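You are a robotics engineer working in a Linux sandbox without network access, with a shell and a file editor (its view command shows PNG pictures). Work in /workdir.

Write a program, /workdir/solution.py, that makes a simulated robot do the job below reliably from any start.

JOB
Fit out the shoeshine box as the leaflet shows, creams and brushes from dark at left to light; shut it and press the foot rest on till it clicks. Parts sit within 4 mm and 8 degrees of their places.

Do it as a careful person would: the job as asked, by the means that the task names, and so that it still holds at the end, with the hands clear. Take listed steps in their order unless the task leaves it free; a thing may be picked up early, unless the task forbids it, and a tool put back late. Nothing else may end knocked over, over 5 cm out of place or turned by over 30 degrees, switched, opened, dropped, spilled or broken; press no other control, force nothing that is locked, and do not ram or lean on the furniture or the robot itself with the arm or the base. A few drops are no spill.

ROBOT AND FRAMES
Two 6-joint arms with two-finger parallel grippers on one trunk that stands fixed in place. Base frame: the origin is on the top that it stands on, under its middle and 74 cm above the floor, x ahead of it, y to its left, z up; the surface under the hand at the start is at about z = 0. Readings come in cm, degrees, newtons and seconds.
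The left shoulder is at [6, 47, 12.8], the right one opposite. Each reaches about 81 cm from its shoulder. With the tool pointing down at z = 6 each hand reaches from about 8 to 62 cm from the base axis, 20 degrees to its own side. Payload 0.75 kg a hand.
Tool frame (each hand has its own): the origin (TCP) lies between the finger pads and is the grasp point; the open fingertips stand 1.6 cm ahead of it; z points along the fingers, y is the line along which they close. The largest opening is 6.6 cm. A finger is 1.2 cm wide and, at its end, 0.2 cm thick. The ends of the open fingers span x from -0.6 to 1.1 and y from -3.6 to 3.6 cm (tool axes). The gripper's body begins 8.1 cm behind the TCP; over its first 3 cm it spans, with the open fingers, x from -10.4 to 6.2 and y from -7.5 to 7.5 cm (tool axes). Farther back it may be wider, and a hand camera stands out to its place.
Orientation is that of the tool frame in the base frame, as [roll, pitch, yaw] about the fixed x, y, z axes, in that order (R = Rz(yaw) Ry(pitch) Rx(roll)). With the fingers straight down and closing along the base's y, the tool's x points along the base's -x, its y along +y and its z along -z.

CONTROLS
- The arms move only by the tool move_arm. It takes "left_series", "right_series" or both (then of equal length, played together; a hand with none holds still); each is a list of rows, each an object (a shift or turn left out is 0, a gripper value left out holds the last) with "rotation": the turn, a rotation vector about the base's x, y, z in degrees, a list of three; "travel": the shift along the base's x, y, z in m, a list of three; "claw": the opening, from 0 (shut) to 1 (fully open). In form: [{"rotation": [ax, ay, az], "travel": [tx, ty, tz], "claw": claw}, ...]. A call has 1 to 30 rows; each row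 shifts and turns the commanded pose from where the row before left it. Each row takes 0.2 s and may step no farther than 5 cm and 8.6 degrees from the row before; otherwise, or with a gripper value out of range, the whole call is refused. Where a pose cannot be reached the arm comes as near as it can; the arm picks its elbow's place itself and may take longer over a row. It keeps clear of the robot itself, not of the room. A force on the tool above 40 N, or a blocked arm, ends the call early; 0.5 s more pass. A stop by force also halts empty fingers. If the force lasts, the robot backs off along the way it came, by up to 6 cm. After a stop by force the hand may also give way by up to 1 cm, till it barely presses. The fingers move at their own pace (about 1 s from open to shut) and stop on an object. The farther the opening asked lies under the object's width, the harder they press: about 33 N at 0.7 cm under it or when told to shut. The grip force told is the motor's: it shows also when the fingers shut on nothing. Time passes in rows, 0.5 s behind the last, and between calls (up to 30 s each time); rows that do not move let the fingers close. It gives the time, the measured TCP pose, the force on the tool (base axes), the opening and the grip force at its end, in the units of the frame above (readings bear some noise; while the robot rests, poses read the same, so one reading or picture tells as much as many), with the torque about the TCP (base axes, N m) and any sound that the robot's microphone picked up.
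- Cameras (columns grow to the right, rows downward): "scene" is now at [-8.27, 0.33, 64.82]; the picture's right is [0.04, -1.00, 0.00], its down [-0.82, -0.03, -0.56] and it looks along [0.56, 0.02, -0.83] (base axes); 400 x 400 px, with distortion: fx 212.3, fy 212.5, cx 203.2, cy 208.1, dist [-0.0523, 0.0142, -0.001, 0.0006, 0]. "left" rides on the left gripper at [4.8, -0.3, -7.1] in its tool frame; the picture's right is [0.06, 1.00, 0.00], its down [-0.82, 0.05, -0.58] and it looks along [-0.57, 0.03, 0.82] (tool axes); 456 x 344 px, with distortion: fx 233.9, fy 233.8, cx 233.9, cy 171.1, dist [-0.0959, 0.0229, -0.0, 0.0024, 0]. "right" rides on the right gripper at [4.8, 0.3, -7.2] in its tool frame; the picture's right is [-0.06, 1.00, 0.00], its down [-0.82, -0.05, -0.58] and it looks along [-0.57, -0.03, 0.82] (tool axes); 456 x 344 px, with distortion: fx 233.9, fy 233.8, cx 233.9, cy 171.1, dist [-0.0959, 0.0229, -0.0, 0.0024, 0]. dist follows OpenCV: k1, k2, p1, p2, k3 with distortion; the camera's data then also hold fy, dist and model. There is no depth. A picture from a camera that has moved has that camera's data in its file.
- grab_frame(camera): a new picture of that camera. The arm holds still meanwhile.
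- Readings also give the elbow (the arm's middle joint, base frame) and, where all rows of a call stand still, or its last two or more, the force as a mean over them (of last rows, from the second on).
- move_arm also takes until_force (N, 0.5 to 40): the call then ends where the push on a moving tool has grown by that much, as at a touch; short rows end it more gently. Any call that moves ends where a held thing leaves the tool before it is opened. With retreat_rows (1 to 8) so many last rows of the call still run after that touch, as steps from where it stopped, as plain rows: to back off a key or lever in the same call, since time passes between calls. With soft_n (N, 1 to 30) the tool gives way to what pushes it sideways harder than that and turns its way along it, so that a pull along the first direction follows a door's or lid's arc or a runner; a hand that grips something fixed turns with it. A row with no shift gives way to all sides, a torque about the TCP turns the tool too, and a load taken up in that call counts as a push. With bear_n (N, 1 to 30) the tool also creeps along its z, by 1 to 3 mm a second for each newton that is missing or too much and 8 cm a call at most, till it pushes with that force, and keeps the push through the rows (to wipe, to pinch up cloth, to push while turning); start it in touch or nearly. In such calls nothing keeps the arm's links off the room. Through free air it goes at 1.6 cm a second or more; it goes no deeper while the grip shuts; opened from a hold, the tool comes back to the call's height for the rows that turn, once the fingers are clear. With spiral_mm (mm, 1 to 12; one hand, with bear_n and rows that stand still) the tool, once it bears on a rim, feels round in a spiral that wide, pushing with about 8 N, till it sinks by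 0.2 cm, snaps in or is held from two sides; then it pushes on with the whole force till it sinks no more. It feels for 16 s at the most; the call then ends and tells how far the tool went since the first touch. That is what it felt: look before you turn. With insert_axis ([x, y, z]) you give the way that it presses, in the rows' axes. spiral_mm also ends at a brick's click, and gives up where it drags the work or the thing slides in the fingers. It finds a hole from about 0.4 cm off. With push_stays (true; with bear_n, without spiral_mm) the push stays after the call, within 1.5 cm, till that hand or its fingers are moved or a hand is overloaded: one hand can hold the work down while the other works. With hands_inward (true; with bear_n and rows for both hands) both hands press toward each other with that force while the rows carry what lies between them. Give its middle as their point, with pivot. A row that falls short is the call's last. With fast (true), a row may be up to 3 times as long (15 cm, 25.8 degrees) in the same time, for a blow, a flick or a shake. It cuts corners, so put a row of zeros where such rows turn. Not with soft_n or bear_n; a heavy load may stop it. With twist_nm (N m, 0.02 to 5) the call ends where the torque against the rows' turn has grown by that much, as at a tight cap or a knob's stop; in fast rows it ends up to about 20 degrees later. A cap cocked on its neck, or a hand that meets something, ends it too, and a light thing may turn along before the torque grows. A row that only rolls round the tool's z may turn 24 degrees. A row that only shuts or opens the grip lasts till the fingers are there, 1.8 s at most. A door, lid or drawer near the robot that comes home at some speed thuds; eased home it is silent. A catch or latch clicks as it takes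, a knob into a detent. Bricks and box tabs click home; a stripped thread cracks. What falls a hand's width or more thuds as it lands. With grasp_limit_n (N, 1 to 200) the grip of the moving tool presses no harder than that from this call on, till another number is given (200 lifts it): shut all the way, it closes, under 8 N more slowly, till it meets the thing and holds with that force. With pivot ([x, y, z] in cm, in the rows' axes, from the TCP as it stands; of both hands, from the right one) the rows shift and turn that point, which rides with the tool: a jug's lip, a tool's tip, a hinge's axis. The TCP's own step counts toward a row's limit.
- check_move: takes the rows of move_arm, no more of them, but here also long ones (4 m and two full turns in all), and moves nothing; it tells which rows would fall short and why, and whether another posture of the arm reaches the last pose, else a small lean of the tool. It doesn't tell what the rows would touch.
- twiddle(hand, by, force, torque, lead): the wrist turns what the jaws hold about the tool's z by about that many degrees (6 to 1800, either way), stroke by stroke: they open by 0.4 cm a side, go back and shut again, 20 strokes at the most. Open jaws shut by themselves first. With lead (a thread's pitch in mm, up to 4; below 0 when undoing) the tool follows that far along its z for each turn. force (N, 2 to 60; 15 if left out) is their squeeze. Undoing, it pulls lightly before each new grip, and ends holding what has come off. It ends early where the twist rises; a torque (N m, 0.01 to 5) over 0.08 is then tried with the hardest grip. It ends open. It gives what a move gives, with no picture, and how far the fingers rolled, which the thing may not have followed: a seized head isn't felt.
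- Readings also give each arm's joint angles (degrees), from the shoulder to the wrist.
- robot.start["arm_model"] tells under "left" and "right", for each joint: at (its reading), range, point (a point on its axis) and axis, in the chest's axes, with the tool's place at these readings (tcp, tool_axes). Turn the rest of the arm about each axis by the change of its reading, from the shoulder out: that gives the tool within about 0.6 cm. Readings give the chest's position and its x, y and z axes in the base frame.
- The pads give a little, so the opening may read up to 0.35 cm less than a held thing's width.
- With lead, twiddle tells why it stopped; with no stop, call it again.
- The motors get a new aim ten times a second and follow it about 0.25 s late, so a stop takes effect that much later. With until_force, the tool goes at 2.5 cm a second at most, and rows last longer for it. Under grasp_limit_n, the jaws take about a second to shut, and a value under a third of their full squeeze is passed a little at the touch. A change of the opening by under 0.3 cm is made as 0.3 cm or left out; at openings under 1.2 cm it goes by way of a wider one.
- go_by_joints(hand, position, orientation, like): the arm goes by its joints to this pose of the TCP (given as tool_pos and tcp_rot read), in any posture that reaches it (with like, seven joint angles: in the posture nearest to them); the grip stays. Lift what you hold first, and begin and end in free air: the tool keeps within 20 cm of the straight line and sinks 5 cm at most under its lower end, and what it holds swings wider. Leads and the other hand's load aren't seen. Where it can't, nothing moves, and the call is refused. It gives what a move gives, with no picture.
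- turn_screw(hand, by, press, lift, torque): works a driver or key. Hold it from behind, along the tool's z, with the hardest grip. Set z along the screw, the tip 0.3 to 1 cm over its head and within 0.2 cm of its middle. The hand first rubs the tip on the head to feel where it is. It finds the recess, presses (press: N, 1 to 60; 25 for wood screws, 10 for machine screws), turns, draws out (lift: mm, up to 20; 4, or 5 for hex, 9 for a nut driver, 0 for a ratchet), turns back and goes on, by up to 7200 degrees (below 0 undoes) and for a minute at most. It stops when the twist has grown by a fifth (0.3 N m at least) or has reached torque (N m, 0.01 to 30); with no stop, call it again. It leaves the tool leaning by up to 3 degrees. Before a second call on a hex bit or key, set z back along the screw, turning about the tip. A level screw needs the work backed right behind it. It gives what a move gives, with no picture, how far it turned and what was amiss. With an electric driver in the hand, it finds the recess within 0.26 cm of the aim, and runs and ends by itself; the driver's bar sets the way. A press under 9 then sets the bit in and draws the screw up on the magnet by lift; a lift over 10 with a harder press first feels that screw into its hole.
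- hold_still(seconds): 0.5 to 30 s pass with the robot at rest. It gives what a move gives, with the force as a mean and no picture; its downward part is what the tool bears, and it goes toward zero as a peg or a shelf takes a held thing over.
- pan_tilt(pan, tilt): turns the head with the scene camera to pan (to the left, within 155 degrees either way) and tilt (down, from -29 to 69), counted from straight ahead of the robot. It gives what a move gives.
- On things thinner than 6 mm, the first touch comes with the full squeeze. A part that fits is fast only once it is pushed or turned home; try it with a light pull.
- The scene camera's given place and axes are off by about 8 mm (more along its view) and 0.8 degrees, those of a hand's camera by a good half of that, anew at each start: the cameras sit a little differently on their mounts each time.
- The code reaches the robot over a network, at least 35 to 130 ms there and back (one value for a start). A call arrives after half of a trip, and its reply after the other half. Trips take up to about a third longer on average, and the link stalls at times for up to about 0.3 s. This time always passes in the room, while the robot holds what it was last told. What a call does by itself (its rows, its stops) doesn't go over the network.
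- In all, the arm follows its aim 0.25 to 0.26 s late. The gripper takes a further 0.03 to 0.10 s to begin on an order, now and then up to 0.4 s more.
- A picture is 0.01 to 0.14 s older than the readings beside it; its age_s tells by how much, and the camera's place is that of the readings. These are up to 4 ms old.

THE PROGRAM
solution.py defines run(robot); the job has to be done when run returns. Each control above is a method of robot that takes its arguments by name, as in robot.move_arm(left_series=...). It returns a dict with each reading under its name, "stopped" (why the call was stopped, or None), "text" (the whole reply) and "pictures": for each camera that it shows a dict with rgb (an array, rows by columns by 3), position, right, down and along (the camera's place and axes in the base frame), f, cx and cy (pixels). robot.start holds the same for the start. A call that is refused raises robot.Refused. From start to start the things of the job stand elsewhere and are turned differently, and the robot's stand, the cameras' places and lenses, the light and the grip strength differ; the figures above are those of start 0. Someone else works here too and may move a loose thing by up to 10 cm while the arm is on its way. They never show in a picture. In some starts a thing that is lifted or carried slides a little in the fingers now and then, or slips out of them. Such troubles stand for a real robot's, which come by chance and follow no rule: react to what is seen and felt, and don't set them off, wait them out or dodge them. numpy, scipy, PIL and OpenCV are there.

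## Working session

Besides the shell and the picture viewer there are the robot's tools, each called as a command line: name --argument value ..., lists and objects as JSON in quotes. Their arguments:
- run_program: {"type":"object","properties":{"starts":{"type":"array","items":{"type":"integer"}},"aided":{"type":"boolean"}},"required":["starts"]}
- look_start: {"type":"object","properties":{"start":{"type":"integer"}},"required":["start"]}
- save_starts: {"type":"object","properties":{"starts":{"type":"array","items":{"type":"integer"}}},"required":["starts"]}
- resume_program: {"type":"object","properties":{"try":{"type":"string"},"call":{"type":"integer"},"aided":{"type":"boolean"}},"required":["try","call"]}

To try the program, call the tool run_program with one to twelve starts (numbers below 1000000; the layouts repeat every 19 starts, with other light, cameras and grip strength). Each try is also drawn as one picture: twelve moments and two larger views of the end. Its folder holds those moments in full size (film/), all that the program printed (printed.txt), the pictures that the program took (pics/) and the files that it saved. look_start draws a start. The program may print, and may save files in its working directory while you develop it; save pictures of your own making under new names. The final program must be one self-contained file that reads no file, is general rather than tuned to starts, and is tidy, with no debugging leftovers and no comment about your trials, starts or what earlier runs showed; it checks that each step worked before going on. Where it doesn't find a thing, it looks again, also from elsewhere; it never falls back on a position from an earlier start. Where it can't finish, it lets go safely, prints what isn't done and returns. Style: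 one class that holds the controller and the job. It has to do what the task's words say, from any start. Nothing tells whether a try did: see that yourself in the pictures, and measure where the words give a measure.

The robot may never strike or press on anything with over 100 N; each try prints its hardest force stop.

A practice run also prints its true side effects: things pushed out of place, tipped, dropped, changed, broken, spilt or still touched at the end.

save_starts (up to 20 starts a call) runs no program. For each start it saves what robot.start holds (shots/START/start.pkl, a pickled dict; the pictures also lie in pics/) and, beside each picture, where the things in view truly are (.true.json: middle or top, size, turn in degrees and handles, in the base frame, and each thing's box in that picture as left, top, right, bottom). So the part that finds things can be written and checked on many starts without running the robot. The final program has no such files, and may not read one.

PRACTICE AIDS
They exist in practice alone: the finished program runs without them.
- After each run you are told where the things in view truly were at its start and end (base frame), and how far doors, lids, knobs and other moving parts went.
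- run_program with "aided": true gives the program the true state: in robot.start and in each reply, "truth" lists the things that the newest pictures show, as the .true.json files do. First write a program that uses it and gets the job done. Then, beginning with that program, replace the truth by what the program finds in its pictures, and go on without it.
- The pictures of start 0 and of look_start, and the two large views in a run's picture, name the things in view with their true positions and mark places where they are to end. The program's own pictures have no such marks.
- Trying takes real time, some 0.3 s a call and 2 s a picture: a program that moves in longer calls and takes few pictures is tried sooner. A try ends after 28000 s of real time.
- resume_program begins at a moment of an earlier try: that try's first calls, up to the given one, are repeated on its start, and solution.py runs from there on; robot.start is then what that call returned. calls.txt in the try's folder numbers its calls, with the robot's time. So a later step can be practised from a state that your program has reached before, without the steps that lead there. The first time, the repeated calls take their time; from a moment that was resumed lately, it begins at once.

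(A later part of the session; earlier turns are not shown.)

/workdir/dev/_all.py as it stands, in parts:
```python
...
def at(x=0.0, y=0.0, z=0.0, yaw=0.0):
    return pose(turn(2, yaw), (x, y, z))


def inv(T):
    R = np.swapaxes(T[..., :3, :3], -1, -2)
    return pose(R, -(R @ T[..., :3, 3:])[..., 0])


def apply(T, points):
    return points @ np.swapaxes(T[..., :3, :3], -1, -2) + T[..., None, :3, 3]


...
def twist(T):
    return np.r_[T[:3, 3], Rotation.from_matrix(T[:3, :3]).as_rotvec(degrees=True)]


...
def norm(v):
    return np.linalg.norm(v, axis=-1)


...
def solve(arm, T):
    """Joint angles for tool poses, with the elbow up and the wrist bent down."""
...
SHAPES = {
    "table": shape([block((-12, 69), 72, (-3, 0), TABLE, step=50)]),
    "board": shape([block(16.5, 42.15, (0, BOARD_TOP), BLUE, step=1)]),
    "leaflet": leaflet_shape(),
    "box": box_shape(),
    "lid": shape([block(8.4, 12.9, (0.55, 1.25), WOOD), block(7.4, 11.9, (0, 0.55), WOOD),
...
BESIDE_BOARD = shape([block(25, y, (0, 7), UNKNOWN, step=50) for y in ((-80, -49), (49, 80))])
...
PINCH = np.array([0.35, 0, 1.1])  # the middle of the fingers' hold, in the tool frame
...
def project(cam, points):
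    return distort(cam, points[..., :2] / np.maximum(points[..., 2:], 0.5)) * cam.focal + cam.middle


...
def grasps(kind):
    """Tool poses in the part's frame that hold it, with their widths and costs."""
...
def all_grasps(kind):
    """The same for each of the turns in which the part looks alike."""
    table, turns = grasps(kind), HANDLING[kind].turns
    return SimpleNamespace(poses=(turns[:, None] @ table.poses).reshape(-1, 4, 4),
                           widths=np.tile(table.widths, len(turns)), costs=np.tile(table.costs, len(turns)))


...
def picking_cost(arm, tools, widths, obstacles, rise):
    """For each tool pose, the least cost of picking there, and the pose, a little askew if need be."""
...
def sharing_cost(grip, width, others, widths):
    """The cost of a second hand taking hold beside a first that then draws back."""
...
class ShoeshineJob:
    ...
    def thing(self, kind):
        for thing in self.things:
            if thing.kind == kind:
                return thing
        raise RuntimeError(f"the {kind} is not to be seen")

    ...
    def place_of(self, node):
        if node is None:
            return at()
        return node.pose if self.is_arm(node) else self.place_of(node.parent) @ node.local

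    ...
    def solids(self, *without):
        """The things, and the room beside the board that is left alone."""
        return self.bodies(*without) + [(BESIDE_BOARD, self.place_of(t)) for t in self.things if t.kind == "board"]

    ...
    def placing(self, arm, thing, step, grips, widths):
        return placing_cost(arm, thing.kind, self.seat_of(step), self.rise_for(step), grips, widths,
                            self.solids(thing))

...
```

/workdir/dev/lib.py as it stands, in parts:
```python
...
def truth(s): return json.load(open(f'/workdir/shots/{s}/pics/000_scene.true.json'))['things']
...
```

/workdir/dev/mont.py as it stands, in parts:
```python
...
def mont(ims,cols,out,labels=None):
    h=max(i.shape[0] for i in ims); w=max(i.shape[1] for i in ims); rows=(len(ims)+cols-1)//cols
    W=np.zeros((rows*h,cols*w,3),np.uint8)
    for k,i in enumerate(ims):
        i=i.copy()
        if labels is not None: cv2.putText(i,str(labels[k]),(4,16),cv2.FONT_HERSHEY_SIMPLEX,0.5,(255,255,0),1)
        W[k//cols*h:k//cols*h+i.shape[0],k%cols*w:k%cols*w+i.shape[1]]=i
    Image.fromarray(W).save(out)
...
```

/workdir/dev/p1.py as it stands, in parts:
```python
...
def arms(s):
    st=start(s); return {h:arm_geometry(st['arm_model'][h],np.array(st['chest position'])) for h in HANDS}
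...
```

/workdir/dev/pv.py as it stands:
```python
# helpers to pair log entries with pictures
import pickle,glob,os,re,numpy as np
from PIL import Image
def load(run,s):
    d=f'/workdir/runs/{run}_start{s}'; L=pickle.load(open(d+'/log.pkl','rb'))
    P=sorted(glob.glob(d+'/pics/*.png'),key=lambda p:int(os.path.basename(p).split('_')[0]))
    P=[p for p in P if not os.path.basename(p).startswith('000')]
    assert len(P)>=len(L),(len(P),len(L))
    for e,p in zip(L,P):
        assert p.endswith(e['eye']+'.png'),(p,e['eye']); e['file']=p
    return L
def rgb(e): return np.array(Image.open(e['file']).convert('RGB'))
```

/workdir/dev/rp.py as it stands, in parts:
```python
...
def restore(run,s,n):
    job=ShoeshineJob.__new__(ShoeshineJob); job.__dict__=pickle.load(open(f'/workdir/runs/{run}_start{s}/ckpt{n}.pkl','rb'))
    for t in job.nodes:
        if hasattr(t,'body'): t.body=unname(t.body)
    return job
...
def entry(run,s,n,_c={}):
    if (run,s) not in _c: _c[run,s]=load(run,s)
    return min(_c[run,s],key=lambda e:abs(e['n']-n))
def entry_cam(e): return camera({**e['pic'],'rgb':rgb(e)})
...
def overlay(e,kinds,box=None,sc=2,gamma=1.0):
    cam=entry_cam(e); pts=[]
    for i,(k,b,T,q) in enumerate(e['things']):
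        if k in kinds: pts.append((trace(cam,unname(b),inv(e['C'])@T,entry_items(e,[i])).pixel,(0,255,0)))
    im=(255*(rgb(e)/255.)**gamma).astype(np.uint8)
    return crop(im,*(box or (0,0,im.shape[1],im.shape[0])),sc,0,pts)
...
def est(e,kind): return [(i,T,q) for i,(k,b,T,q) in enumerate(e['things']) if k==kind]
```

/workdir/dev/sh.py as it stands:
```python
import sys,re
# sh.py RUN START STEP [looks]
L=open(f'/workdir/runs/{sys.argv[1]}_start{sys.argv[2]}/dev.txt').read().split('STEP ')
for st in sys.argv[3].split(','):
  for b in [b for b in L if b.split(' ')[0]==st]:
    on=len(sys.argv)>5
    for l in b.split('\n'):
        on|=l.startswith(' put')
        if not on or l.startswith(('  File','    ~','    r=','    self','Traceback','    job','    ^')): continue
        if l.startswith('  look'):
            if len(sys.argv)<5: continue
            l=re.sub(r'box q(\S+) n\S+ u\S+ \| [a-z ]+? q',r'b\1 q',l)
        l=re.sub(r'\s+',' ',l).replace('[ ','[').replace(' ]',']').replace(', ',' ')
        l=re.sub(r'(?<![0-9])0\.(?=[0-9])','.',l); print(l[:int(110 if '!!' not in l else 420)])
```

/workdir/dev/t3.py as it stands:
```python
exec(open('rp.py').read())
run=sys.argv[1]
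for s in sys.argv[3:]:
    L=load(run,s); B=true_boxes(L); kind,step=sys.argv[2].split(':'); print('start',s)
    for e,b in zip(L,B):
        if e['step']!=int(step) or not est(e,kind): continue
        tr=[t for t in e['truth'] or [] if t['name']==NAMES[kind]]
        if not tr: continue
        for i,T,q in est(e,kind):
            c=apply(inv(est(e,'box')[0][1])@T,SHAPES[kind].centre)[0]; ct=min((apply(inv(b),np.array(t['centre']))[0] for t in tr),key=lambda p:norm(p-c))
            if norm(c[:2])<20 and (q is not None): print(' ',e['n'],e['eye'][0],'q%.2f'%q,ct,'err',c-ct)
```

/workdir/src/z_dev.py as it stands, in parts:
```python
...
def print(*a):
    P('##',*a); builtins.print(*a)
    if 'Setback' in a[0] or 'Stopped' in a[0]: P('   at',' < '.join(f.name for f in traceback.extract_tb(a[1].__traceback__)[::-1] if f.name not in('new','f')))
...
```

View /workdir/pics/m.png

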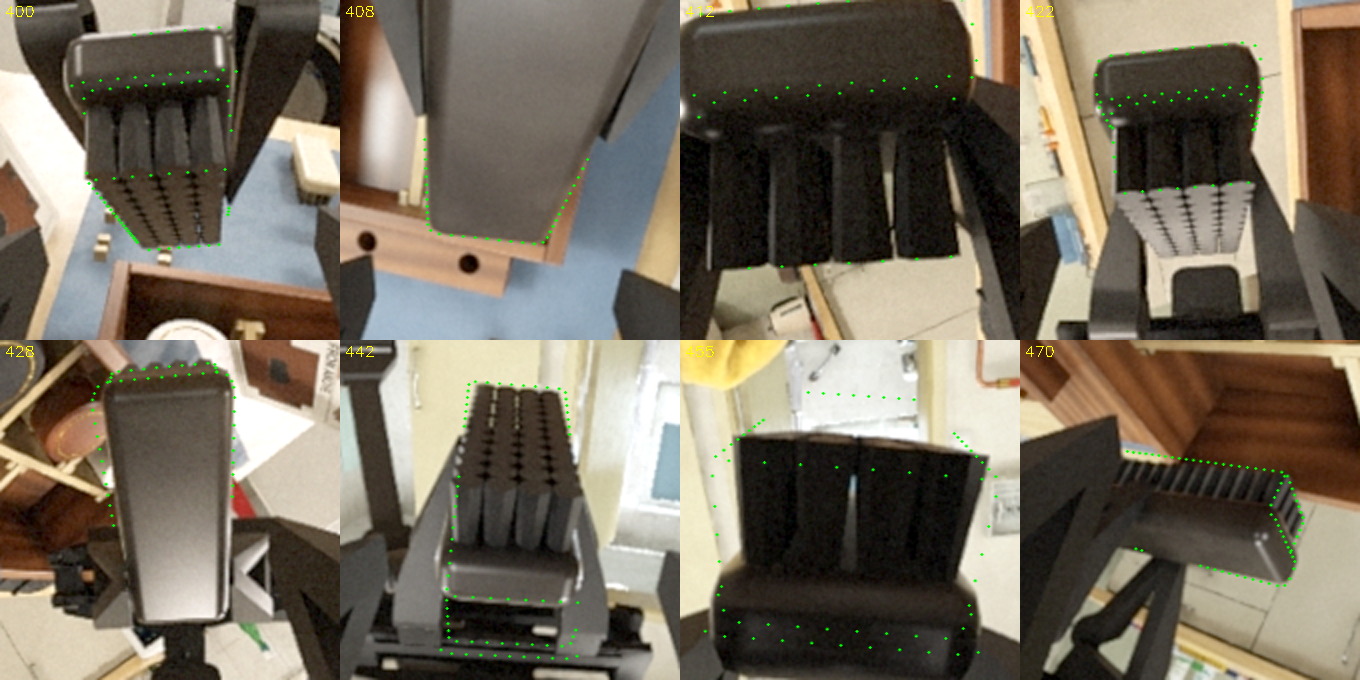

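```bash
cd /workdir/dev && cat > t4.py <<'E'
exec(open('rp.py').read())
job=restore('017',11,380); th=job.thing('black brush'); step=7
tb=grasps(th.kind); every=all_grasps(th.kind)
def d(T): 
    p=apply(T,PINCH)[0]; return 'pinch y%.1f z%.1f lean %4.0f cam %+.0f'%(p[1],p[2],np.degrees(np.arctan2(T[1,2],-T[2,2])),np.sign(T[1,0]*-T[2,2]+T[2,0]*T[1,2]))
for arm in job.arms:
    c,w=job.placing(arm,th,step,tb.poses,tb.widths); print(arm.name,np.isfinite(c).sum())
    for k in np.argsort(c)[:16]:
        if np.isfinite(c[k]): print('  place',d(w[k]@tb.poses[k]),'%.2f'%c[k],twist(w[k])[[2,4,5]])
T=job.place_of(th); print(twist(T))
c,tools=picking_cost(job.arms[0],T@tb.poses,tb.widths,job.solids(th),3.2)
print(np.isfinite(c).sum())
for k in np.argsort(c)[:30]: print('  pick',d(at(*-T[:3,3])@T@tb.poses[k]),'%.2f'%c[k],solve(job.arms[0],tools[k]).round())
E
python3 t4.py
```

```text
left 0
right 46
  place pinch y-3.6 z3.4 lean   10 cam -1 1.38 [ 0.71 -6.    0.  ]
  place pinch y-2.4 z3.4 lean   10 cam -1 1.38 [ 0.71 -6.    0.  ]
  place pinch y-1.2 z3.4 lean   10 cam -1 1.38 [ 0.71 -6.    0.  ]
  place pinch y-2.4 z3.8 lean   10 cam +1 1.44 [ 1.11 -6.    0.  ]
  place pinch y-1.2 z3.8 lean   10 cam +1 1.44 [ 1.11 -6.    0.  ]
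  place pinch y0.0 z3.4 lean   10 cam +1 1.48 [ 0.71 -6.    0.  ]
  place pinch y-3.6 z3.4 lean   -0 cam +1 1.49 [ 0.71 -6.    0.  ]
  place pinch y-2.4 z3.8 lean   20 cam -1 1.53 [ 1.11 -6.    0.  ]
  place pinch y-1.2 z3.8 lean   20 cam -1 1.53 [ 1.11 -6.    0.  ]
  place pinch y0.0 z3.8 lean   20 cam -1 1.53 [ 1.11 -6.    0.  ]
  place pinch y1.2 z3.8 lean   20 cam -1 1.53 [ 1.11 -6.    0.  ]
  place pinch y2.4 z3.8 lean   20 cam -1 1.53 [ 1.11 -6.    0.  ]
  place pinch y-1.2 z3.8 lean   20 cam +1 1.56 [ 1.11 -6.    0.  ]
  place pinch y1.2 z3.8 lean   20 cam +1 1.56 [ 1.11 -6.    0.  ]
  place pinch y0.0 z3.8 lean   20 cam +1 1.56 [ 1.11 -6.    0.  ]
  place pinch y2.4 z3.8 lean   20 cam +1 1.56 [ 1.11 -6.    0.  ]
[ 64.01  37.51   0.87   0.01   0.04 176.61]
42
  pick pinch y-3.6 z2.7 lean  -50 cam +1 1.00 [  3.  56.  47. -51.  82. 101.]
  pick pinch y-2.4 z2.7 lean  -50 cam +1 1.00 [  4.  57.  46. -50.  83. 102.]
  pick pinch y-3.6 z2.7 lean  -40 cam +1 1.00 [  0.  55.  46. -41.  81.  96.]
  pick pinch y-1.2 z2.7 lean  -50 cam +1 1.02 [  5.  57.  45. -50.  85. 102.]
  pick pinch y-2.4 z2.7 lean  -40 cam +1 1.02 [  1.  55.  45. -40.  82.  96.]
  pick pinch y-3.6 z2.7 lean  -40 cam -1 1.05 [  1.  55.  46. -41.  81. -84.]
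  pick pinch y-1.2 z2.7 lean  -40 cam +1 1.06 [  3.  55.  44. -40.  83.  97.]
  pick pinch y0.0 z2.7 lean  -50 cam +1 1.10 [  6.  58.  44. -50.  86. 102.]
  pick pinch y-3.6 z2.7 lean  -30 cam -1 1.10 [ -2.  54.  43. -30.  82. -90.]
  pick pinch y-3.6 z2.7 lean  -30 cam +1 1.14 [ -3.  54.  43. -30.  82.  90.]
  pick pinch y-2.4 z2.7 lean  -30 cam -1 1.14 [ -1.  54.  43. -30.  82. -89.]
  pick pinch y0.0 z2.7 lean  -40 cam +1 1.15 [  4.  56.  43. -40.  84.  98.]
  pick pinch y-2.4 z2.7 lean  -30 cam +1 1.19 [ -2.  54.  43. -30.  83.  91.]
  pick pinch y-1.2 z2.7 lean  -30 cam -1 1.21 [  0.  54.  43. -30.  83. -88.]
  pick pinch y-1.2 z2.7 lean  -30 cam +1 1.26 [ -0.  54.  42. -30.  83.  92.]
  pick pinch y1.2 z2.7 lean  -40 cam +1 1.30 [  5.  56.  42. -40.  85.  98.]
  pick pinch y0.0 z2.7 lean  -30 cam +1 1.36 [  1.  55.  42. -30.  84.  92.]
  pick pinch y0.0 z2.7 lean  -30 cam -1 1.42 [  1.  55.  42. -30.  84. -87.]
  pick pinch y-3.6 z2.7 lean  -60 cam +1 1.46 [  5.  59.  48. -60.  84. 106.]
  pick pinch y1.2 z2.7 lean  -30 cam +1 1.53 [  2.  55.  41. -30.  85.  93.]
  pick pinch y2.4 z2.7 lean  -40 cam +1 1.59 [  6.  57.  41. -40.  87.  99.]
  pick pinch y1.2 z2.7 lean  -50 cam +1 1.72 [  8.  59.  43. -50.  87. 102.]
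  pick pinch y-3.6 z2.7 lean  -20 cam -1 1.73 [ -5.  55.  39. -20.  84. -95.]
  pick pinch y-2.4 z2.7 lean  -40 cam -1 1.74 [  2.  55.  45. -40.  82. -83.]
  pick pinch y-2.4 z2.7 lean  -20 cam -1 1.75 [ -4.  55.  39. -20.  84. -94.]
  pick pinch y2.4 z2.7 lean  -30 cam +1 1.81 [  3.  55.  40. -30.  86.  94.]
  pick pinch y-1.2 z2.7 lean  -20 cam -1 1.81 [ -3.  55.  39. -20.  85. -93.]
  pick pinch y0.0 z2.7 lean  -20 cam -1 1.93 [ -2.  55.  39. -20.  85. -92.]
  pick pinch y-3.6 z2.7 lean  -20 cam +1 1.94 [ -6.  55.  38. -20.  84.  84.]
  pick pinch y-2.4 z2.7 lean  -20 cam +1 1.94 [ -5.  55.  39. -20.  85.  85.]
```

```bash
cd /workdir/dev && cat >> t4.py <<'E'
print('----')
pc,_=picking_cost(job.arms[0],T@every.poses,every.widths,job.solids(th),3.2)
pl,w=job.placing(job.arms[1],th,step,tb.poses,tb.widths)
out=[]
for k in np.nonzero(np.isfinite(pl))[0]:
    row=sharing_cost(tb.poses[k],4,every.poses,every.widths)+pc+pl[k]
    out+=[(row[j],j,k) for j in np.nonzero(np.isfinite(row))[0]]
print(len(out))
for c_,j,k in sorted(out)[:10]: print('%.2f'%c_,d(every.poses[j]),'->',d(tb.poses[k]))
print([d(at(*-T[:3,3])@T@every.poses[j])+' %.1f'%pc[j] for j in np.nonzero(np.isfinite(pc))[0] if apply(every.poses[j],PINCH)[0][1]<-3 and j<len(tb.poses)])
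print(len(tb.poses))
E
python3 t4.py | sed -n '/----/,$p'; grep -A4 '^STEP 7' ../runs/015_start[234]/dev.txt | cut -c1-170 | grep -E 'plan|way'; grep -h -E '^STEP|^ way|^ plan' ../runs/015_start2/dev.txt | cut -c1-150 | sed -n '/STEP 7/,/STEP 9/p'
```

```text
----
4
4.41 pinch y-1.2 z2.7 lean   50 cam -1 -> pinch y1.2 z2.7 lean  -20 cam -1
4.41 pinch y-1.2 z2.7 lean   50 cam -1 -> pinch y1.2 z2.7 lean  -20 cam -1
4.57 pinch y-3.6 z2.7 lean   40 cam -1 -> pinch y1.2 z2.7 lean  -20 cam -1
4.57 pinch y-3.6 z2.7 lean   40 cam -1 -> pinch y1.2 z2.7 lean  -20 cam -1
['pinch y3.6 z2.7 lean   50 cam -1 3.8', 'pinch y3.6 z2.7 lean   40 cam -1 3.0', 'pinch y3.6 z2.7 lean  -20 cam -1 2.3', 'pinch y3.6 z2.7 lean  -20 cam +1 2.4', 'pinch y3.6 z2.7 lean  -30 cam +1 2.0', 'pinch y3.6 z2.7 lean  -40 cam +1 2.1']
680
```

```bash
cd /workdir
python3 dev/sh.py 017 13 0 l | grep -v '^ look' | sed -n '1,42p' | cut -c1-80; cd dev; python3 t3.py 017 'long divider:0' 13 | sed -n '8,40p'
```

```text
 put left [0. 0. .1 0. 0. 0.] p[46.7 6. 5.8] z[-.01 -.5 -.87] cam[0. .9 -.5] [-3
 glide 62 [-.26 0. 7.76 .27 .63 -15.] F [1.5 .0 1.1] .48
 glide 63 [-.14 -.07 5.43 .21 .53 -15.1] F [1.4 -1.0 2.0] .48
 glide 64 [-.1 -.05 5.34 -.1 -.14 -.28] F [7.1 -5.2 -1.2] .48
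 glide 67 [.12 .31 5.51 .11 -.09 .39] F [-5.0 4.8 -.7] .48
 nudge 68 [.3 .35 5.27 .11 -.1 .59] F [-4.6 7.4 1.3] .49
 wiggle 69 [.53 .35 4.64 -.12 -.88 .03] F [-3.7 6.4 2.7] .49
 wiggle 70 [.62 .32 4.66 -.51 -1.16 .48] F [-.7 6.3 9.2] .49
 wiggle 71 [.6 .31 4.65 -.59 -1.6 .43] F [.0 5.5 6.1] .49
 wiggle 72 [.59 .3 4.64 -.58 -1.77 .43] F [1.0 5.2 7.2] .49
 wiggle 73 [.17 .33 4.15 -.21 -1.15 .46] F [2.2 4.6 2.0] .48
 wiggle 76 [.09 .31 4.48 -3.83 -1.24 .21] F [-.3 8.2 6.8] .48
 wiggle 77 [.11 .31 4.34 -3.54 -1.13 .07] F [-1.1 9.4 7.7] .48
 nudge 78 [.05 .26 4.36 -3.46 -.79 .28] F [-.8 7.0 -1.2] .48
 felt False h 5.10 box [46.6 -.96 -.76]
 glide 79 [.15 .29 5.79 .22 .11 .17] F [-5.6 5.1 -1.4] .48
 glide 82 [.52 .4 5.38 .33 -.38 .16] F [-.1 5.2 2.4] .49
 nudge 83 [.57 .45 4.89 .32 -.29 .5] F [-.5 5.4 3.2] .49
 wiggle 84 [.62 .37 4.64 -.33 -.95 .61] F [-2.0 8.5 5.7] .49
 wiggle 85 [.62 .36 4.62 -.32 -1.21 .35] F [-2.0 7.9 5.3] .49
 wiggle 86 [.61 .34 4.61 -.41 -1.48 .48] F [-.6 8.9 6.7] .49
 wiggle 87 [.47 .35 4.59 -.41 -1.39 .13] F [-2.1 9.9 5.8] .48
 wiggle 88 [.49 .33 4.56 -.31 -1.39 .43] F [-.1 9.6 5.9] .49
 nudge 89 [-.14 .2 4.48 .33 -.48 .47] F [-2.2 10.1 .5] .49
 felt False h 4.55 box [46.56 -1.01 -.6]
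 glide 90 [-.19 .11 5.29 .37 .51 .3] F [-5.0 6.5 -2.3] .48
 glide 93 [.22 .35 5.6 -.49 -.05 .07] F [-6.4 8.9 .2] .48
 nudge 94 [.43 .34 5.29 -.29 -.31 .3] F [-3.1 8.5 2.3] .49
 wiggle 95 [.13 .02 4.64 -.67 -.61 .31] F [-4.4 7.4 -.8] .48
 wiggle 96 [.07 .01 4.2 -.76 -.79 .19] F [-2.4 8.1 4.3] .48
 wiggle 99 [.03 .31 4.5 -4.1 -.56 -.05] F [-2.2 8.2 8.9] .48
 wiggle 100 [.15 .24 4.47 -4.28 -.94 .31] F [-2.1 9.2 5.8] .48
 wiggle 101 [.12 .24 4.42 -4.18 -.92 .02] F [-.3 6.6 5.8] .48
 wiggle 102 [.13 .19 4.4 -4.28 -1.03 .35] F [.9 8.1 7.4] .48
 wiggle 103 [.11 .18 4.36 -4.17 -1.19 .04] F [-.1 8.4 5.5] .48
 nudge 104 [-.07 .15 4.33 -3.9 -.75 .33] F [-.4 6.0 -1.3] .48
 felt False h 5.15 box [46.6 -1.64 -.43]
 glide 105 [.07 .21 5.39 .58 .02 .46] F [-6.1 9.0 -2.8] .48
 glide 108 [.27 -.12 5.38 -.02 -.3 .09] F [5.5 1.4 .6] .48
 nudge 109 [.24 -.08 5.05 -.11 -.4 .12] F [5.1 3.2 3.1] .48
 wiggle 110 [.1 -.11 4.3 -.41 -.33 .26] F [-1.5 5.7 2.2] .48
 wiggle 113 [.24 .13 4.12 -2.66 -.63 .36] F [-.9 5.6 5.2] .48
  47 l q0.67 [-5.6  2.1 15.7] err [-0.    0.06  0.11]
  49 l q0.68 [-5.6  2.1 15.7] err [-0.03  0.06  0.12]
  55 r q0.64 [-5.7  2.1 15.8] err [-0.05 -0.09 -0.02]
  60 r q0.73 [ 0.   0.  12.2] err [ 0.04 -0.07  0.12]
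  61 l q0.51 [ 0.   0.  12.2] err [-0.   -0.16  0.16]
  65 r q0.60 [-0.1  0.1  8. ] err [-0.03 -0.1   0.14]
  66 l q0.64 [-0.1  0.1  8. ] err [-0.04  0.28  0.21]
  74 r q0.52 [0.2 0.1 7.1] err [-0.1   0.43  0.2 ]
  75 l q0.44 [0.2 0.1 7.1] err [-0.06  0.29  0.21]
  80 r q0.51 [ 0.1 -0.1  8.3] err [0.06 0.54 0.21]
  81 l q0.61 [ 0.1 -0.1  8.3] err [0.06 0.4  0.26]
  91 r q0.51 [-0.1 -0.1  8. ] err [-0.08  0.53  0.22]
  92 l q0.57 [-0.1 -0.1  8. ] err [-0.04  0.41  0.35]
  97 r q0.52 [0.1 0.  7.1] err [-0.12  0.49  0.25]
  98 l q0.52 [0.1 0.  7.1] err [-0.07  0.41  0.24]
  106 r q0.50 [ 0.09 -0.1   7.9 ] err [0.02 0.52 0.19]
  107 l q0.62 [ 0.09 -0.1   7.9 ] err [0.03 0.38 0.22]
  111 r q0.51 [-0.01  0.    7.1 ] err [0.06 0.46 0.19]
  112 l q0.61 [-0.01  0.    7.1 ] err [0.09 0.38 0.2 ]
  119 r q0.52 [ 0.09 -0.    6.6 ] err [-0.01  0.47  0.1 ]
  120 l q0.61 [ 0.09 -0.    6.6 ] err [-0.03  0.4   0.12]
  130 r q0.70 [ 0.29 -0.51 10.7 ] err [-0.13 -0.05  0.15]
  131 l q0.51 [ 0.29 -0.51 10.7 ] err [-0.1  -0.06  0.14]
  135 r q0.78 [-0.11  0.    8.4 ] err [-0.08 -0.05  0.1 ]
  136 l q0.46 [-0.01  0.    8.4 ] err [-0.15 -0.07  0.09]
  140 r q0.71 [ 0.39 -0.01  7.  ] err [-0.01 -0.06  0.11]
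  141 l q0.46 [ 0.39 -0.01  7.  ] err [-0.04 -0.07  0.14]
  143 r q0.61 [0.1 0.1 5.9] err [-0.07 -0.07  0.08]
  144 l q0.43 [0.1 0.1 5.9] err [-0.09 -0.12  0.08]
  150 r q0.80 [-0.01  0.    2.8 ] err [-0.   -0.07  0.15]
  151 l q0.73 [-0.01  0.    2.8 ] err [ 0.04 -0.05  0.11]
```

```bash
cd /workdir/dev && cat > t2.py <<'E'
exec(open('rp.py').read())
run,s=sys.argv[1],int(sys.argv[2]); kinds=sys.argv[3].split(','); sc=int(sys.argv[4]); ns=[int(a) for a in sys.argv[5:]]
ims=[]; W=680//sc; H=min(344,W*3//4)
for n in ns:
    e=entry(run,s,n); cam=entry_cam(e); P=[project(cam,apply(inv(e['C'])@T,SHAPES[kinds[0]].centre))[0] for i,T,q in est(e,kinds[0]) if e['last']!=kinds[0] or True]
    c=min(P,key=lambda p:norm(p-(228,120))) if P else np.array((228,170)); w,h=cam.size
    x,y=np.clip(c-(W//2,H//2),0,(max(w-W,0),max(h-H,0))).astype(int)
    ims.append(overlay(e,kinds,(x,y,min(x+W,w),min(y+H,h)),sc=sc))
mont(ims,2,'../pics/m.png',ns)
E
python3 t2.py 017 13 'long divider' 2 65 66 80 81
```

```text
(no output)
```

View /workdir/pics/m.png

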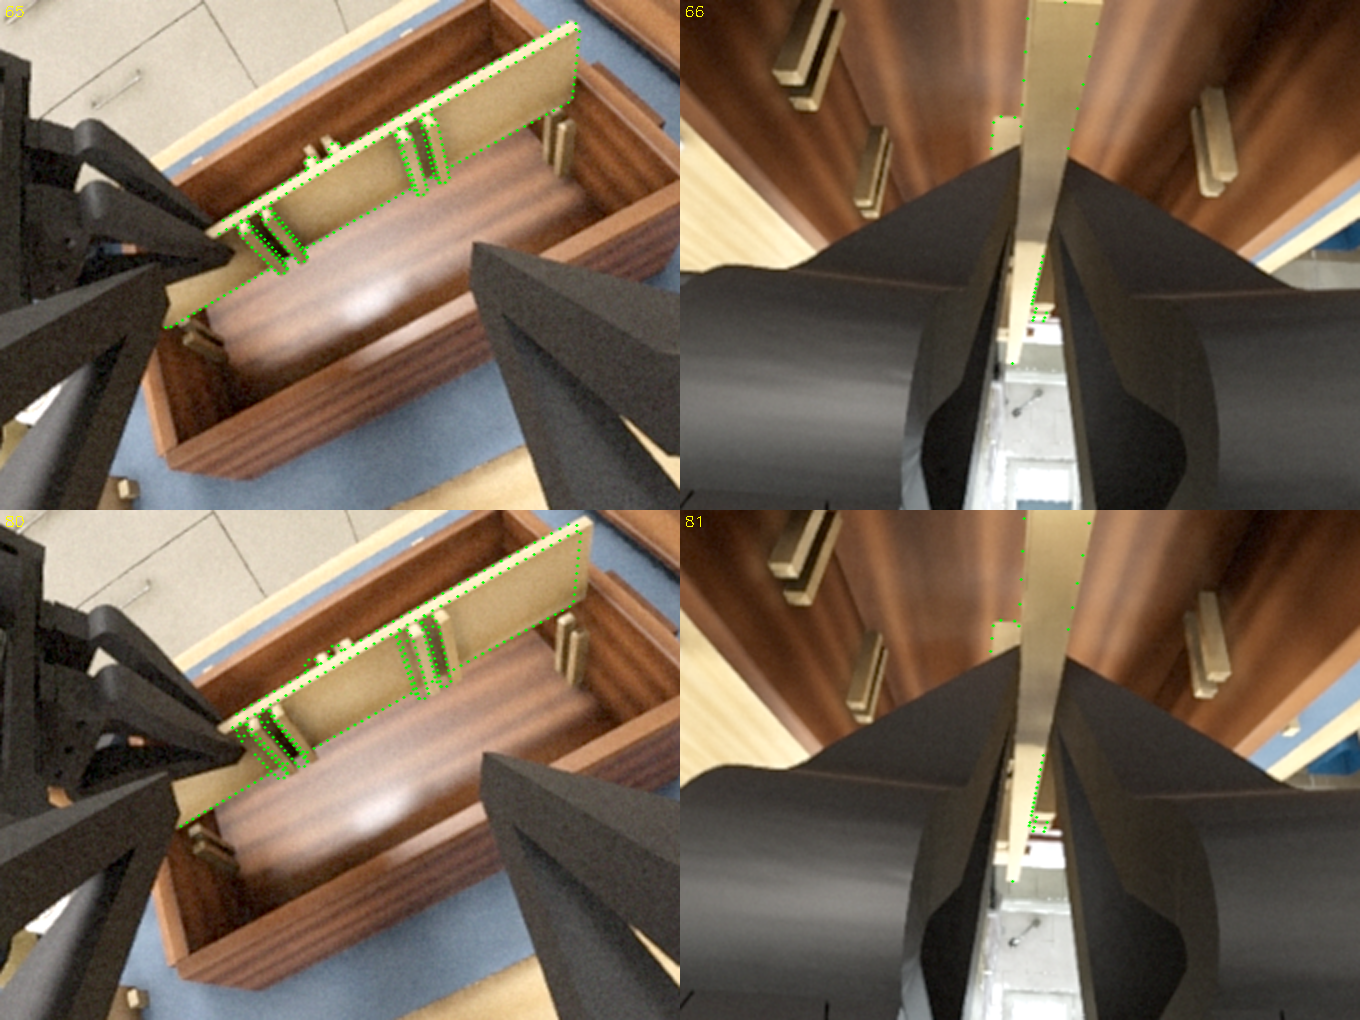

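```bash
cd /workdir && python3 dev/sh.py 017 14 1 l | sed -n '1,62p' | cut -c1-84 | sed 's/bad: \[\]//; s/ box [.0-9]* | / /'; cd dev; python3 t3.py 017 'short divider:1' 14 | sed -n '8,30p'
```

```text
 put right [0. 0. .1 0. 0. 0.] p[43.2 -4.4 5.] z[.17 -.01 -.99] cam[-1. -0. -.2] [52
 look 135 left q .60 [.01 0. 8.67 -1.38 .39 .1] 
 look 136 right q .47 [.03 .01 8.68 -1.6 .69 -.3] 
 glide 137 [.37 .03 6.22 -.54 -.43 .29] F [1.2 1.1 5.9] .49
 look 138 left q .61 [.34 .3 6.26 8.53 .25 -.17] 
 look 139 right q .63 [.38 .29 6.24 7.87 -.24 .31] bad: ['lid']
 glide 140 [.33 -.12 5.94 -.6 -1.22 .08] F [4.5 6.5 7.3] .49
 nudge 141 [.35 -.22 5.36 -1.07 -1.6 .49] F [6.3 8.0 5.9] .49
 wiggle 142 [-.06 -.13 4.16 -.89 -1.65 -.48] F [2.8 2.9 4.9] .49
 look 143 left q .00 [-.07 -.09 4.15 -.89 -1.65 -.47] bad: ['short divider
 look 144 right q .00 [-.08 -.08 4.12 -.76 -1.67 -.61] bad: ['short divide
 wiggle 145 [-.05 -.06 4.04 -1.1 -1.8 .03] F [-1.9 .5 15.7] .49
 look 146 left q .00 [-.06 -.05 4.04 -1.11 -1.8 .03] bad: ['short divider'
 look 147 right q .00 [-.03 -.08 4.05 -1.16 -1.81 -.01] bad: ['short divid
 wiggle 148 [-.04 -.06 4.01 -1.48 -1.8 .13] F [-3.8 -3.0 13.1] .49
 look 149 left q .00 [-.05 -.05 4.01 -1.49 -1.81 .15] bad: ['short divider
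 look 150 right q .00 [-.03 -.07 4.02 -1.5 -1.79 .11] bad: ['short divider
 wiggle 151 [-.03 -.08 4.01 -1.58 -1.72 .12] F [-2.3 -1.7 13.5] .49
 look 152 left q .00 [-.03 -.1 4.01 -1.58 -1.72 .11] bad: ['short divider'
 look 153 right q .00 [-.02 -.07 3.99 -1.56 -1.78 .03] bad: ['short divide
 wiggle 154 [-.01 -.07 4. -1.46 -1.81 .22] F [.2 .8 16.7] .49
 look 155 left q .00 [-.01 -.07 4. -1.46 -1.81 .23] bad: ['short divider']
 look 156 right q .00 [0. -.05 3.97 -1.45 -1.92 .2] bad: ['short divider']
 wiggle 157 [-.02 -.06 3.98 -1.47 -1.82 -.08] F [-2.2 -2.3 13.0] .49
 look 158 left q .00 [-.01 -.06 3.98 -1.47 -1.82 -.06] bad: ['short divide
 look 159 right q .00 [0. -.04 3.95 -1.48 -1.9 -.08] bad: ['short divider'
 nudge 160 [-.2 .01 3.93 -.98 -1.53 -.4] F [2.7 .7 3.5] .49
 felt False h 4.00 box [46.87 -.42 .36]
 glide 161 [-.56 .31 4.56 1.26 1.23 -.32] F [-3.6 -4.4 -.9] .49
 look 162 left q .00 [-.53 .31 4.56 1.26 1.23 -.33] bad: ['short divider']
 look 163 right q .00 [-.49 .32 4.56 1.25 1.15 -.33] bad: ['short divider'
 glide 164 [.05 -.28 5.28 -.07 .17 -.08] F [-.1 -1.9 -2.1] .49
 nudge 165 [.37 -.38 5.33 -.65 -.41 .21] F [4.5 5.2 1.0] .49
 wiggle 166 [.32 .05 4.33 -.74 -.62 .4] F [.5 .1 -.2] .49
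 look 167 left q .00 [.3 .04 4.32 -.74 -.63 .44] bad: ['short divider']
 look 168 right q .00 [.33 .03 4.32 -.84 -.7 .44] bad: ['short divider']
 wiggle 169 [.3 .02 3.94 -.96 -.97 -.21] F [1.8 2.5 7.1] .49
 look 170 left q .00 [.3 .03 3.94 -.96 -.97 -.22] bad: ['short divider']
 look 171 right q .00 [.31 .03 3.91 -1.07 -1.05 -.16] bad: ['short divider
 wiggle 172 [.3 .01 3.93 -1.23 -1.24 .3] F [-.1 1.9 7.8] .49
 look 173 left q .00 [.3 .03 3.93 -1.23 -1.24 .28] bad: ['short divider']
 look 174 right q .00 [.32 .03 3.91 -1.27 -1.29 .24] bad: ['short divider'
 wiggle 175 [.2 .01 3.9 -1.33 -1.35 .16] F [-.5 2.3 7.1] .49
 look 176 left q .00 [.2 .02 3.9 -1.33 -1.35 .14] bad: ['short divider']
 look 177 right q .00 [.2 .04 3.9 -1.33 -1.39 .08] bad: ['short divider']
 wiggle 178 [.01 -.09 3.65 -1.33 -1.17 -.09] F [.9 1.9 1.2] .49
 look 179 left q .00 [.01 -.09 3.65 -1.33 -1.17 -.1] bad: ['short divider'
 look 180 right q .00 [.02 -.09 3.6 -1.32 -1.22 -.13] bad: ['short divider
 wiggle 181 [-.1 -.1 3.41 -1.33 -1.08 -.1] F [-.3 .4 5.2] .49
 look 182 left q .00 [-.1 -.1 3.41 -1.33 -1.08 -.09] bad: ['short divider'
 look 183 right q .00 [-.05 -.08 3.41 -1.32 -1.13 -.12] bad: ['short divid
 wiggle 184 [-.03 -.09 3.42 -1.33 -1.18 -.06] F [-1.6 -2.3 2.7] .49
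 look 185 left q .00 [-.05 -.1 3.42 -1.33 -1.19 -.07] bad: ['short divider
 look 186 right q .00 [-.01 -.08 3.42 -1.29 -1.24 -.07] bad: ['short divid
 nudge 187 [-.18 .08 3.77 -.64 -.6 -.21] F [-1.3 -1.3 -1.6] .49
 felt False h 3.81 box [46.87 -.48 .35]
 glide 188 [.05 .06 5.75 .12 .29 -.43] F [-3.7 -5.5 -1.1] .49
 look 189 left q .00 [.11 -.07 5.76 .12 .29 -.4] bad: ['short divider']
 look 190 right q .00 [.17 -.07 5.79 .04 .2 -.37] bad: ['short divider']
 glide 191 [.14 .2 4.84 .21 .03 .45] F [4.9 5.2 1.3] .49
 nudge 192 [.2 .16 4.85 .02 -.07 .69] F [4.5 6.0 .0] .49
 wiggle 193 [.17 .05 4.04 -.07 -.37 .35] F [.6 1.1 .0] .49
  130 l q0.73 [-7.3 -1.6 15.4] err [ 0.04 -0.21  0.17]
  135 l q0.60 [-4.  -3.9 11.4] err [ 0.05 -0.08  0.07]
  136 r q0.47 [-4.  -3.9 11.4] err [ 0.03 -0.05  0.08]
  138 l q0.61 [-3.9 -3.6  8.9] err [-0.01 -0.05  0.14]
  139 r q0.63 [-3.9 -3.6  8.9] err [-0.01 -0.03  0.12]
  143 l q0.00 [-3.7 -4.1  7. ] err [-0.14 -0.03 -0.05]
  144 r q0.00 [-3.7 -4.1  7. ] err [-0.15 -0.04 -0.08]
  146 l q0.00 [-3.7 -4.1  6.9] err [-0.18 -0.02 -0.07]
  147 r q0.00 [-3.7 -4.1  6.9] err [-0.16  0.01 -0.06]
  149 l q0.00 [-3.7 -4.1  6.9] err [-0.2  -0.01 -0.09]
  150 r q0.00 [-3.7 -4.1  6.9] err [-0.18  0.01 -0.09]
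  152 l q0.00 [-3.7 -4.1  6.9] err [-0.15  0.01 -0.09]
  153 r q0.00 [-3.7 -4.1  6.9] err [-0.19  0.02 -0.12]
  155 l q0.00 [-3.7 -4.1  6.9] err [-0.18  0.03 -0.11]
  156 r q0.00 [-3.7 -4.1  6.9] err [-0.2   0.04 -0.14]
  158 l q0.00 [-3.7 -4.1  6.9] err [-0.19  0.03 -0.12]
  159 r q0.00 [-3.7 -4.1  6.9] err [-0.21  0.04 -0.15]
  162 l q0.00 [-4.  -4.5  7.4] err [-0.16  0.01 -0.04]
  163 r q0.00 [-4.  -4.5  7.4] err [-0.17  0.05 -0.04]
  167 l q0.00 [-3.8 -3.7  7.2] err [-0.17 -0.02 -0.08]
  168 r q0.00 [-3.8 -3.7  7.2] err [-0.16  0.   -0.08]
  170 l q0.00 [-3.8 -3.8  6.8] err [-0.16  0.07 -0.06]
  171 r q0.00 [-3.8 -3.7  6.8] err [-0.17 -0.02 -0.09]
```

```bash
cd /workdir/dev && python3 t2.py 017 14 'short divider' 3 138 139 143 144
```

```text
(no output)
```

View /workdir/pics/m.png

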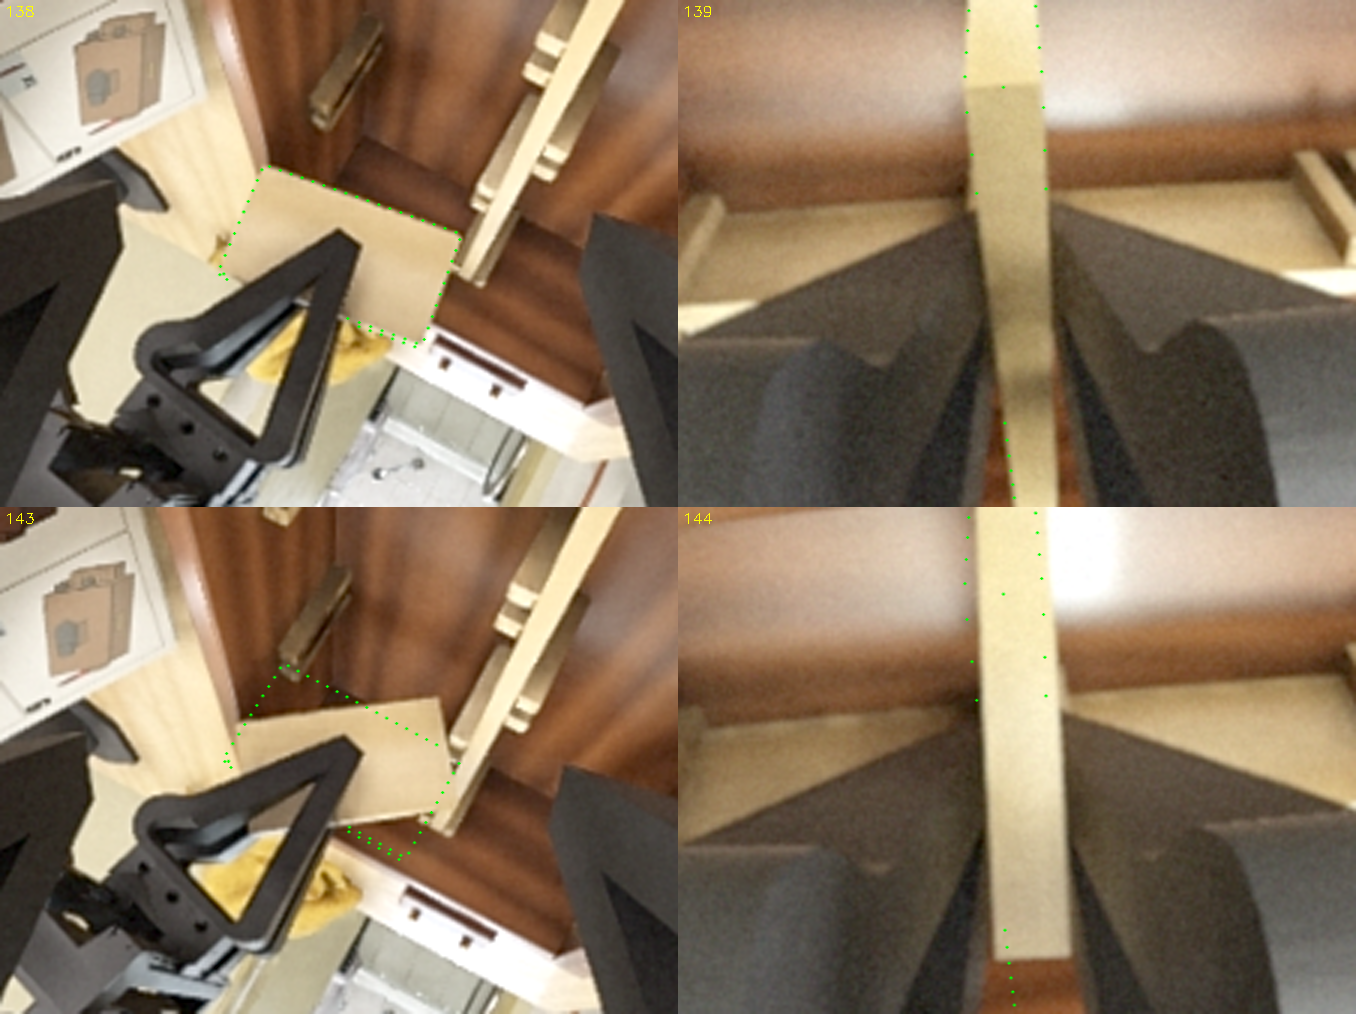

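```bash
cd /workdir && f(){ cut -c1-130 | sed 's/bad: \[\]//; s/ box [.0-9]* | / /; s/  */ /g'; }; sed -n '/^STEP 1 /,$p' runs/017_start15/dev.txt | grep -v '^    ' | sed -n '1,2p;12,62p' | f; grep -A1 '^## Setback: the left arm cannot' runs/017_start1[256]/dev.txt | grep ' at '
```

```text
STEP 1 short divider call 76 clock 143.1 cpu 19
 plan left 1.10 p[40. 25.9 4.8] z[ 0.64 -0. -0.77] cam[-0.8 0. -0.6] [ -45. 7. 130. 67. 29. -101.]
 look 97 left q 0.78 [ 0.11 0.05 5.52 0.05 -0.15 0.05] 
 look 101 right q 0.55 [-0.01 0.03 3.83 0.3 -0.3 0.08] 
 look 102 left q 0.74 [ 0. 0.05 3.84 -0.06 -0.49 -0.15] 
 look 104 right q 0.51 [-0.03 0.01 2.42 0.75 -0.73 -0.12] 
 look 105 left q None [-0.01 0.02 2.45 0.77 -0.74 -0.2 ] 
 felt True h 1.12 box [47.14 -0.57 0.29]
## Setback: the left arm cannot move straight there
 at glide < let_go < deliver < do_step < work
RECOVER 107
 look 111 scene None None 
STEP 1 short divider call 111 clock 205.4 cpu 23
 look 113 right q 0.53 [ 0.04 -0.05 0.27 0.17 -1.34 0.11] 
 sits True 0.49 [ 0.04 -0.05 0.27 0.17 -1.34 0.11]
STEP 2 short divider call 113 clock 209.4 cpu 24
 plan left 0.04 p[39. 20.9 4.1] z[-0.17 -0. -0.98] cam[ 1. -0. -0.2] [-36. 25. 92. -6. 71. 147.]
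 look 117 scene None None 
 look 118 left q 0.45 [ 39.17 21. 0.93 -0.03 -0.08 -90.11] 
 look 120 left q 0.43 [ 39.18 20.99 0.93 -0.08 -0.03 -90.19] 
 holds 123 left width 0.49 miss [ 0.07 -0.02 -0.03 0.15 0.06 -0.4 ]
 look 125 left q 0.53 [ 39.09 21.02 4.1 -0.85 -0.03 -90.97] 
 put left [0. 0. 0.1 0. 0. 0. ] p[43.5 3.5 4.9] z[ 0.17 -0. -0.99] cam[-1. -0. -0.2] [-52. 46. 54. 8. 74. -54.]
 look 129 right q 0.58 [ 0.07 -0.2 9.11 -0.1 -0.32 0.21] 
 look 130 left q 0.54 [ 0.06 -0.15 9.1 0.11 0.09 0.39] bad: ['dauber']
## Setback: the dauber has been moved
 at check_scene < line_up < deliver < do_step < work
RECOVER 130
 look 133 scene None None 
 look 134 scene None None 
 look 135 scene None None 
 look 136 scene None None 
 forget 136 dauber [ 56.7 26.9 0.9 0. -0. -173.6]
 look 137 scene None None 
 look 138 scene None None 
 look 140 right None None 
 look 141 scene None None 
 !! 142 move_arm None the right upper arm leant on something, up to 14 N [[1.7, 0.1, 1.1], [-0.9, -1.7, 2.0]]
 look 143 right None None 
 look 144 scene None None 
 !! 145 move_arm None the right upper arm leant on something, up to 14 N [[1.3, 0.8, 0.2], [4.4, 2.9, -0.2]]
 look 146 right None None 
 look 148 right None None bad: ['cream brush', 'brown cream']
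 look 149 scene None None 
 look 151 right None None 
 look 153 right None None 
 adopt 153 right dauber [ 56.9 27.1 0.9 0. -0. -173.3] q0.69 g1.3 sh0.83 sc26
 look 154 scene None None 
 look 155 scene None None 
 look 156 scene None None 
 forget 156 dauber [ 56.8 27.1 0.9 0. -0. -173.3]
 look 157 scene None None 
 look 158 scene None None 
runs/017_start12/dev.txt-   at glide < take_hold < pick_up < do_step < work
runs/017_start15/dev.txt-   at glide < let_go < deliver < do_step < work
runs/017_start16/dev.txt-   at glide < let_go < deliver < do_step < work
```

```bash
cd /workdir && f(){ cut -c1-130 | sed 's/bad: \[\]//; s/ box [.0-9]* | / /; s/  */ /g; s/None None//'; }; sed -n '1,/^ found/p' runs/017_start12/dev.txt | grep -v '^    ' | f | awk '/look/{printf "%s%s ", $2,substr($3,1,1); next}{print ""; printf "%s ", $0}' | tail -n +8; cd dev; python3 t2.py 017 15 'dauber' 3 130 148 151 153
```

```text
 adopt 8 scene lid [ 51.4 -30.3 0.9 -0. 0. 90.5] q0.71 g2.2 sh1.00 sc50 10l 
 adopt 10 left cream brush [55.7 38.3 0.9 0. -0. 2.1] q0.68 g3.9 sh0.98 sc108 
 adopt 10 left white cream [ 48.9 23.1 0.9 -0. 0. 124.9] q0.63 g4.4 sh0.94 sc68 
 adopt 10 left brown cream [48.7 38.9 0.9 0. -0. 86.3] q0.67 g2.1 sh1.00 sc59 
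 adopt 10 left short divider [ 39. 26.2 0.9 -0. -0. -88.9] q0.58 g2.9 sh1.00 sc53 
 adopt 10 left black cream [ 48.9 30.9 0.9 0. -0. 162.5] q0.54 g2.1 sh1.00 sc35 
 adopt 10 left foot rest [63.4 23.8 0.9 -0. -0. 1.3] q0.53 g2.2 sh1.00 sc31 
 adopt 10 left dauber [56.7 21.4 0.9 -0. -0. 37.1] q0.57 g2.3 sh1.00 sc29 
 adopt 10 left short divider [ 39.2 21.2 0.9 -0. -0. -89.1] q0.56 g2.5 sh1.00 sc45 
 adopt 10 left dauber [ 56.6 27.5 0.9 0. 0. -162.1] q0.56 g1.6 sh1.00 sc22 
 adopt 10 left short divider [39. 31.1 0.9 0. -0. 91.2] q0.53 g2.6 sh0.70 sc32 
 adopt 10 left box [ 47.6 -0.3 0.9 0. 0. -179.4] q0.68 g2.2 sh0.11 sc67 13r 
 adopt 13 right box [47. -1. 0.9 -0. 0. 0. ] q0.69 g1.5 sh0.48 sc132 16l 18l 
 adopt 18 left black brush [63.6 37.5 0.9 0. -0. 0.2] q0.62 g3.0 sh0.97 sc80 20l 
 adopt 20 left shoe horn [ 39.1 39.1 0.9 -0. 0. -179.2] q0.66 g1.9 sh0.77 sc37 22l 24l 26l 28l 
 forget 28 short divider [39.1 31. 0.9 0. -0. 90. ] 30l 33r 
 adopt 33 right long divider [62.8 -1.3 0.9 -0. 0. -0.3] q0.49 g2.8 sh0.99 sc58 35r 
 adopt 35 right short divider [39. 31.2 0.9 -0. -0. 86.4] q0.74 g1.5 sh0.58 sc22 38l 40l 42l 
 forget 42 short divider [39.1 30.9 0.9 0. -0. 89.3] 44l 
 adopt 44 left short divider [39. 30.9 0.9 -0. -0. 89.7] q0.48 g2.4 sh1.00 sc24 46l 48l 50l 
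 forget 50 short divider [39.2 30.9 0.9 -0. -0. 89.8] 53r 56l 59r 62l 64l 67r 70l 
## Setback: not found: short divider 
 at take_stock < survey < recover < work 
RECOVER 70 73l 75l 
 adopt 75 left short divider [39.1 30.9 0.9 0. -0. 89.3] q0.50 g2.5 sh0.97 sc34 77l 
 found board [ 50.4 4.6 179.6] votes 0 
```

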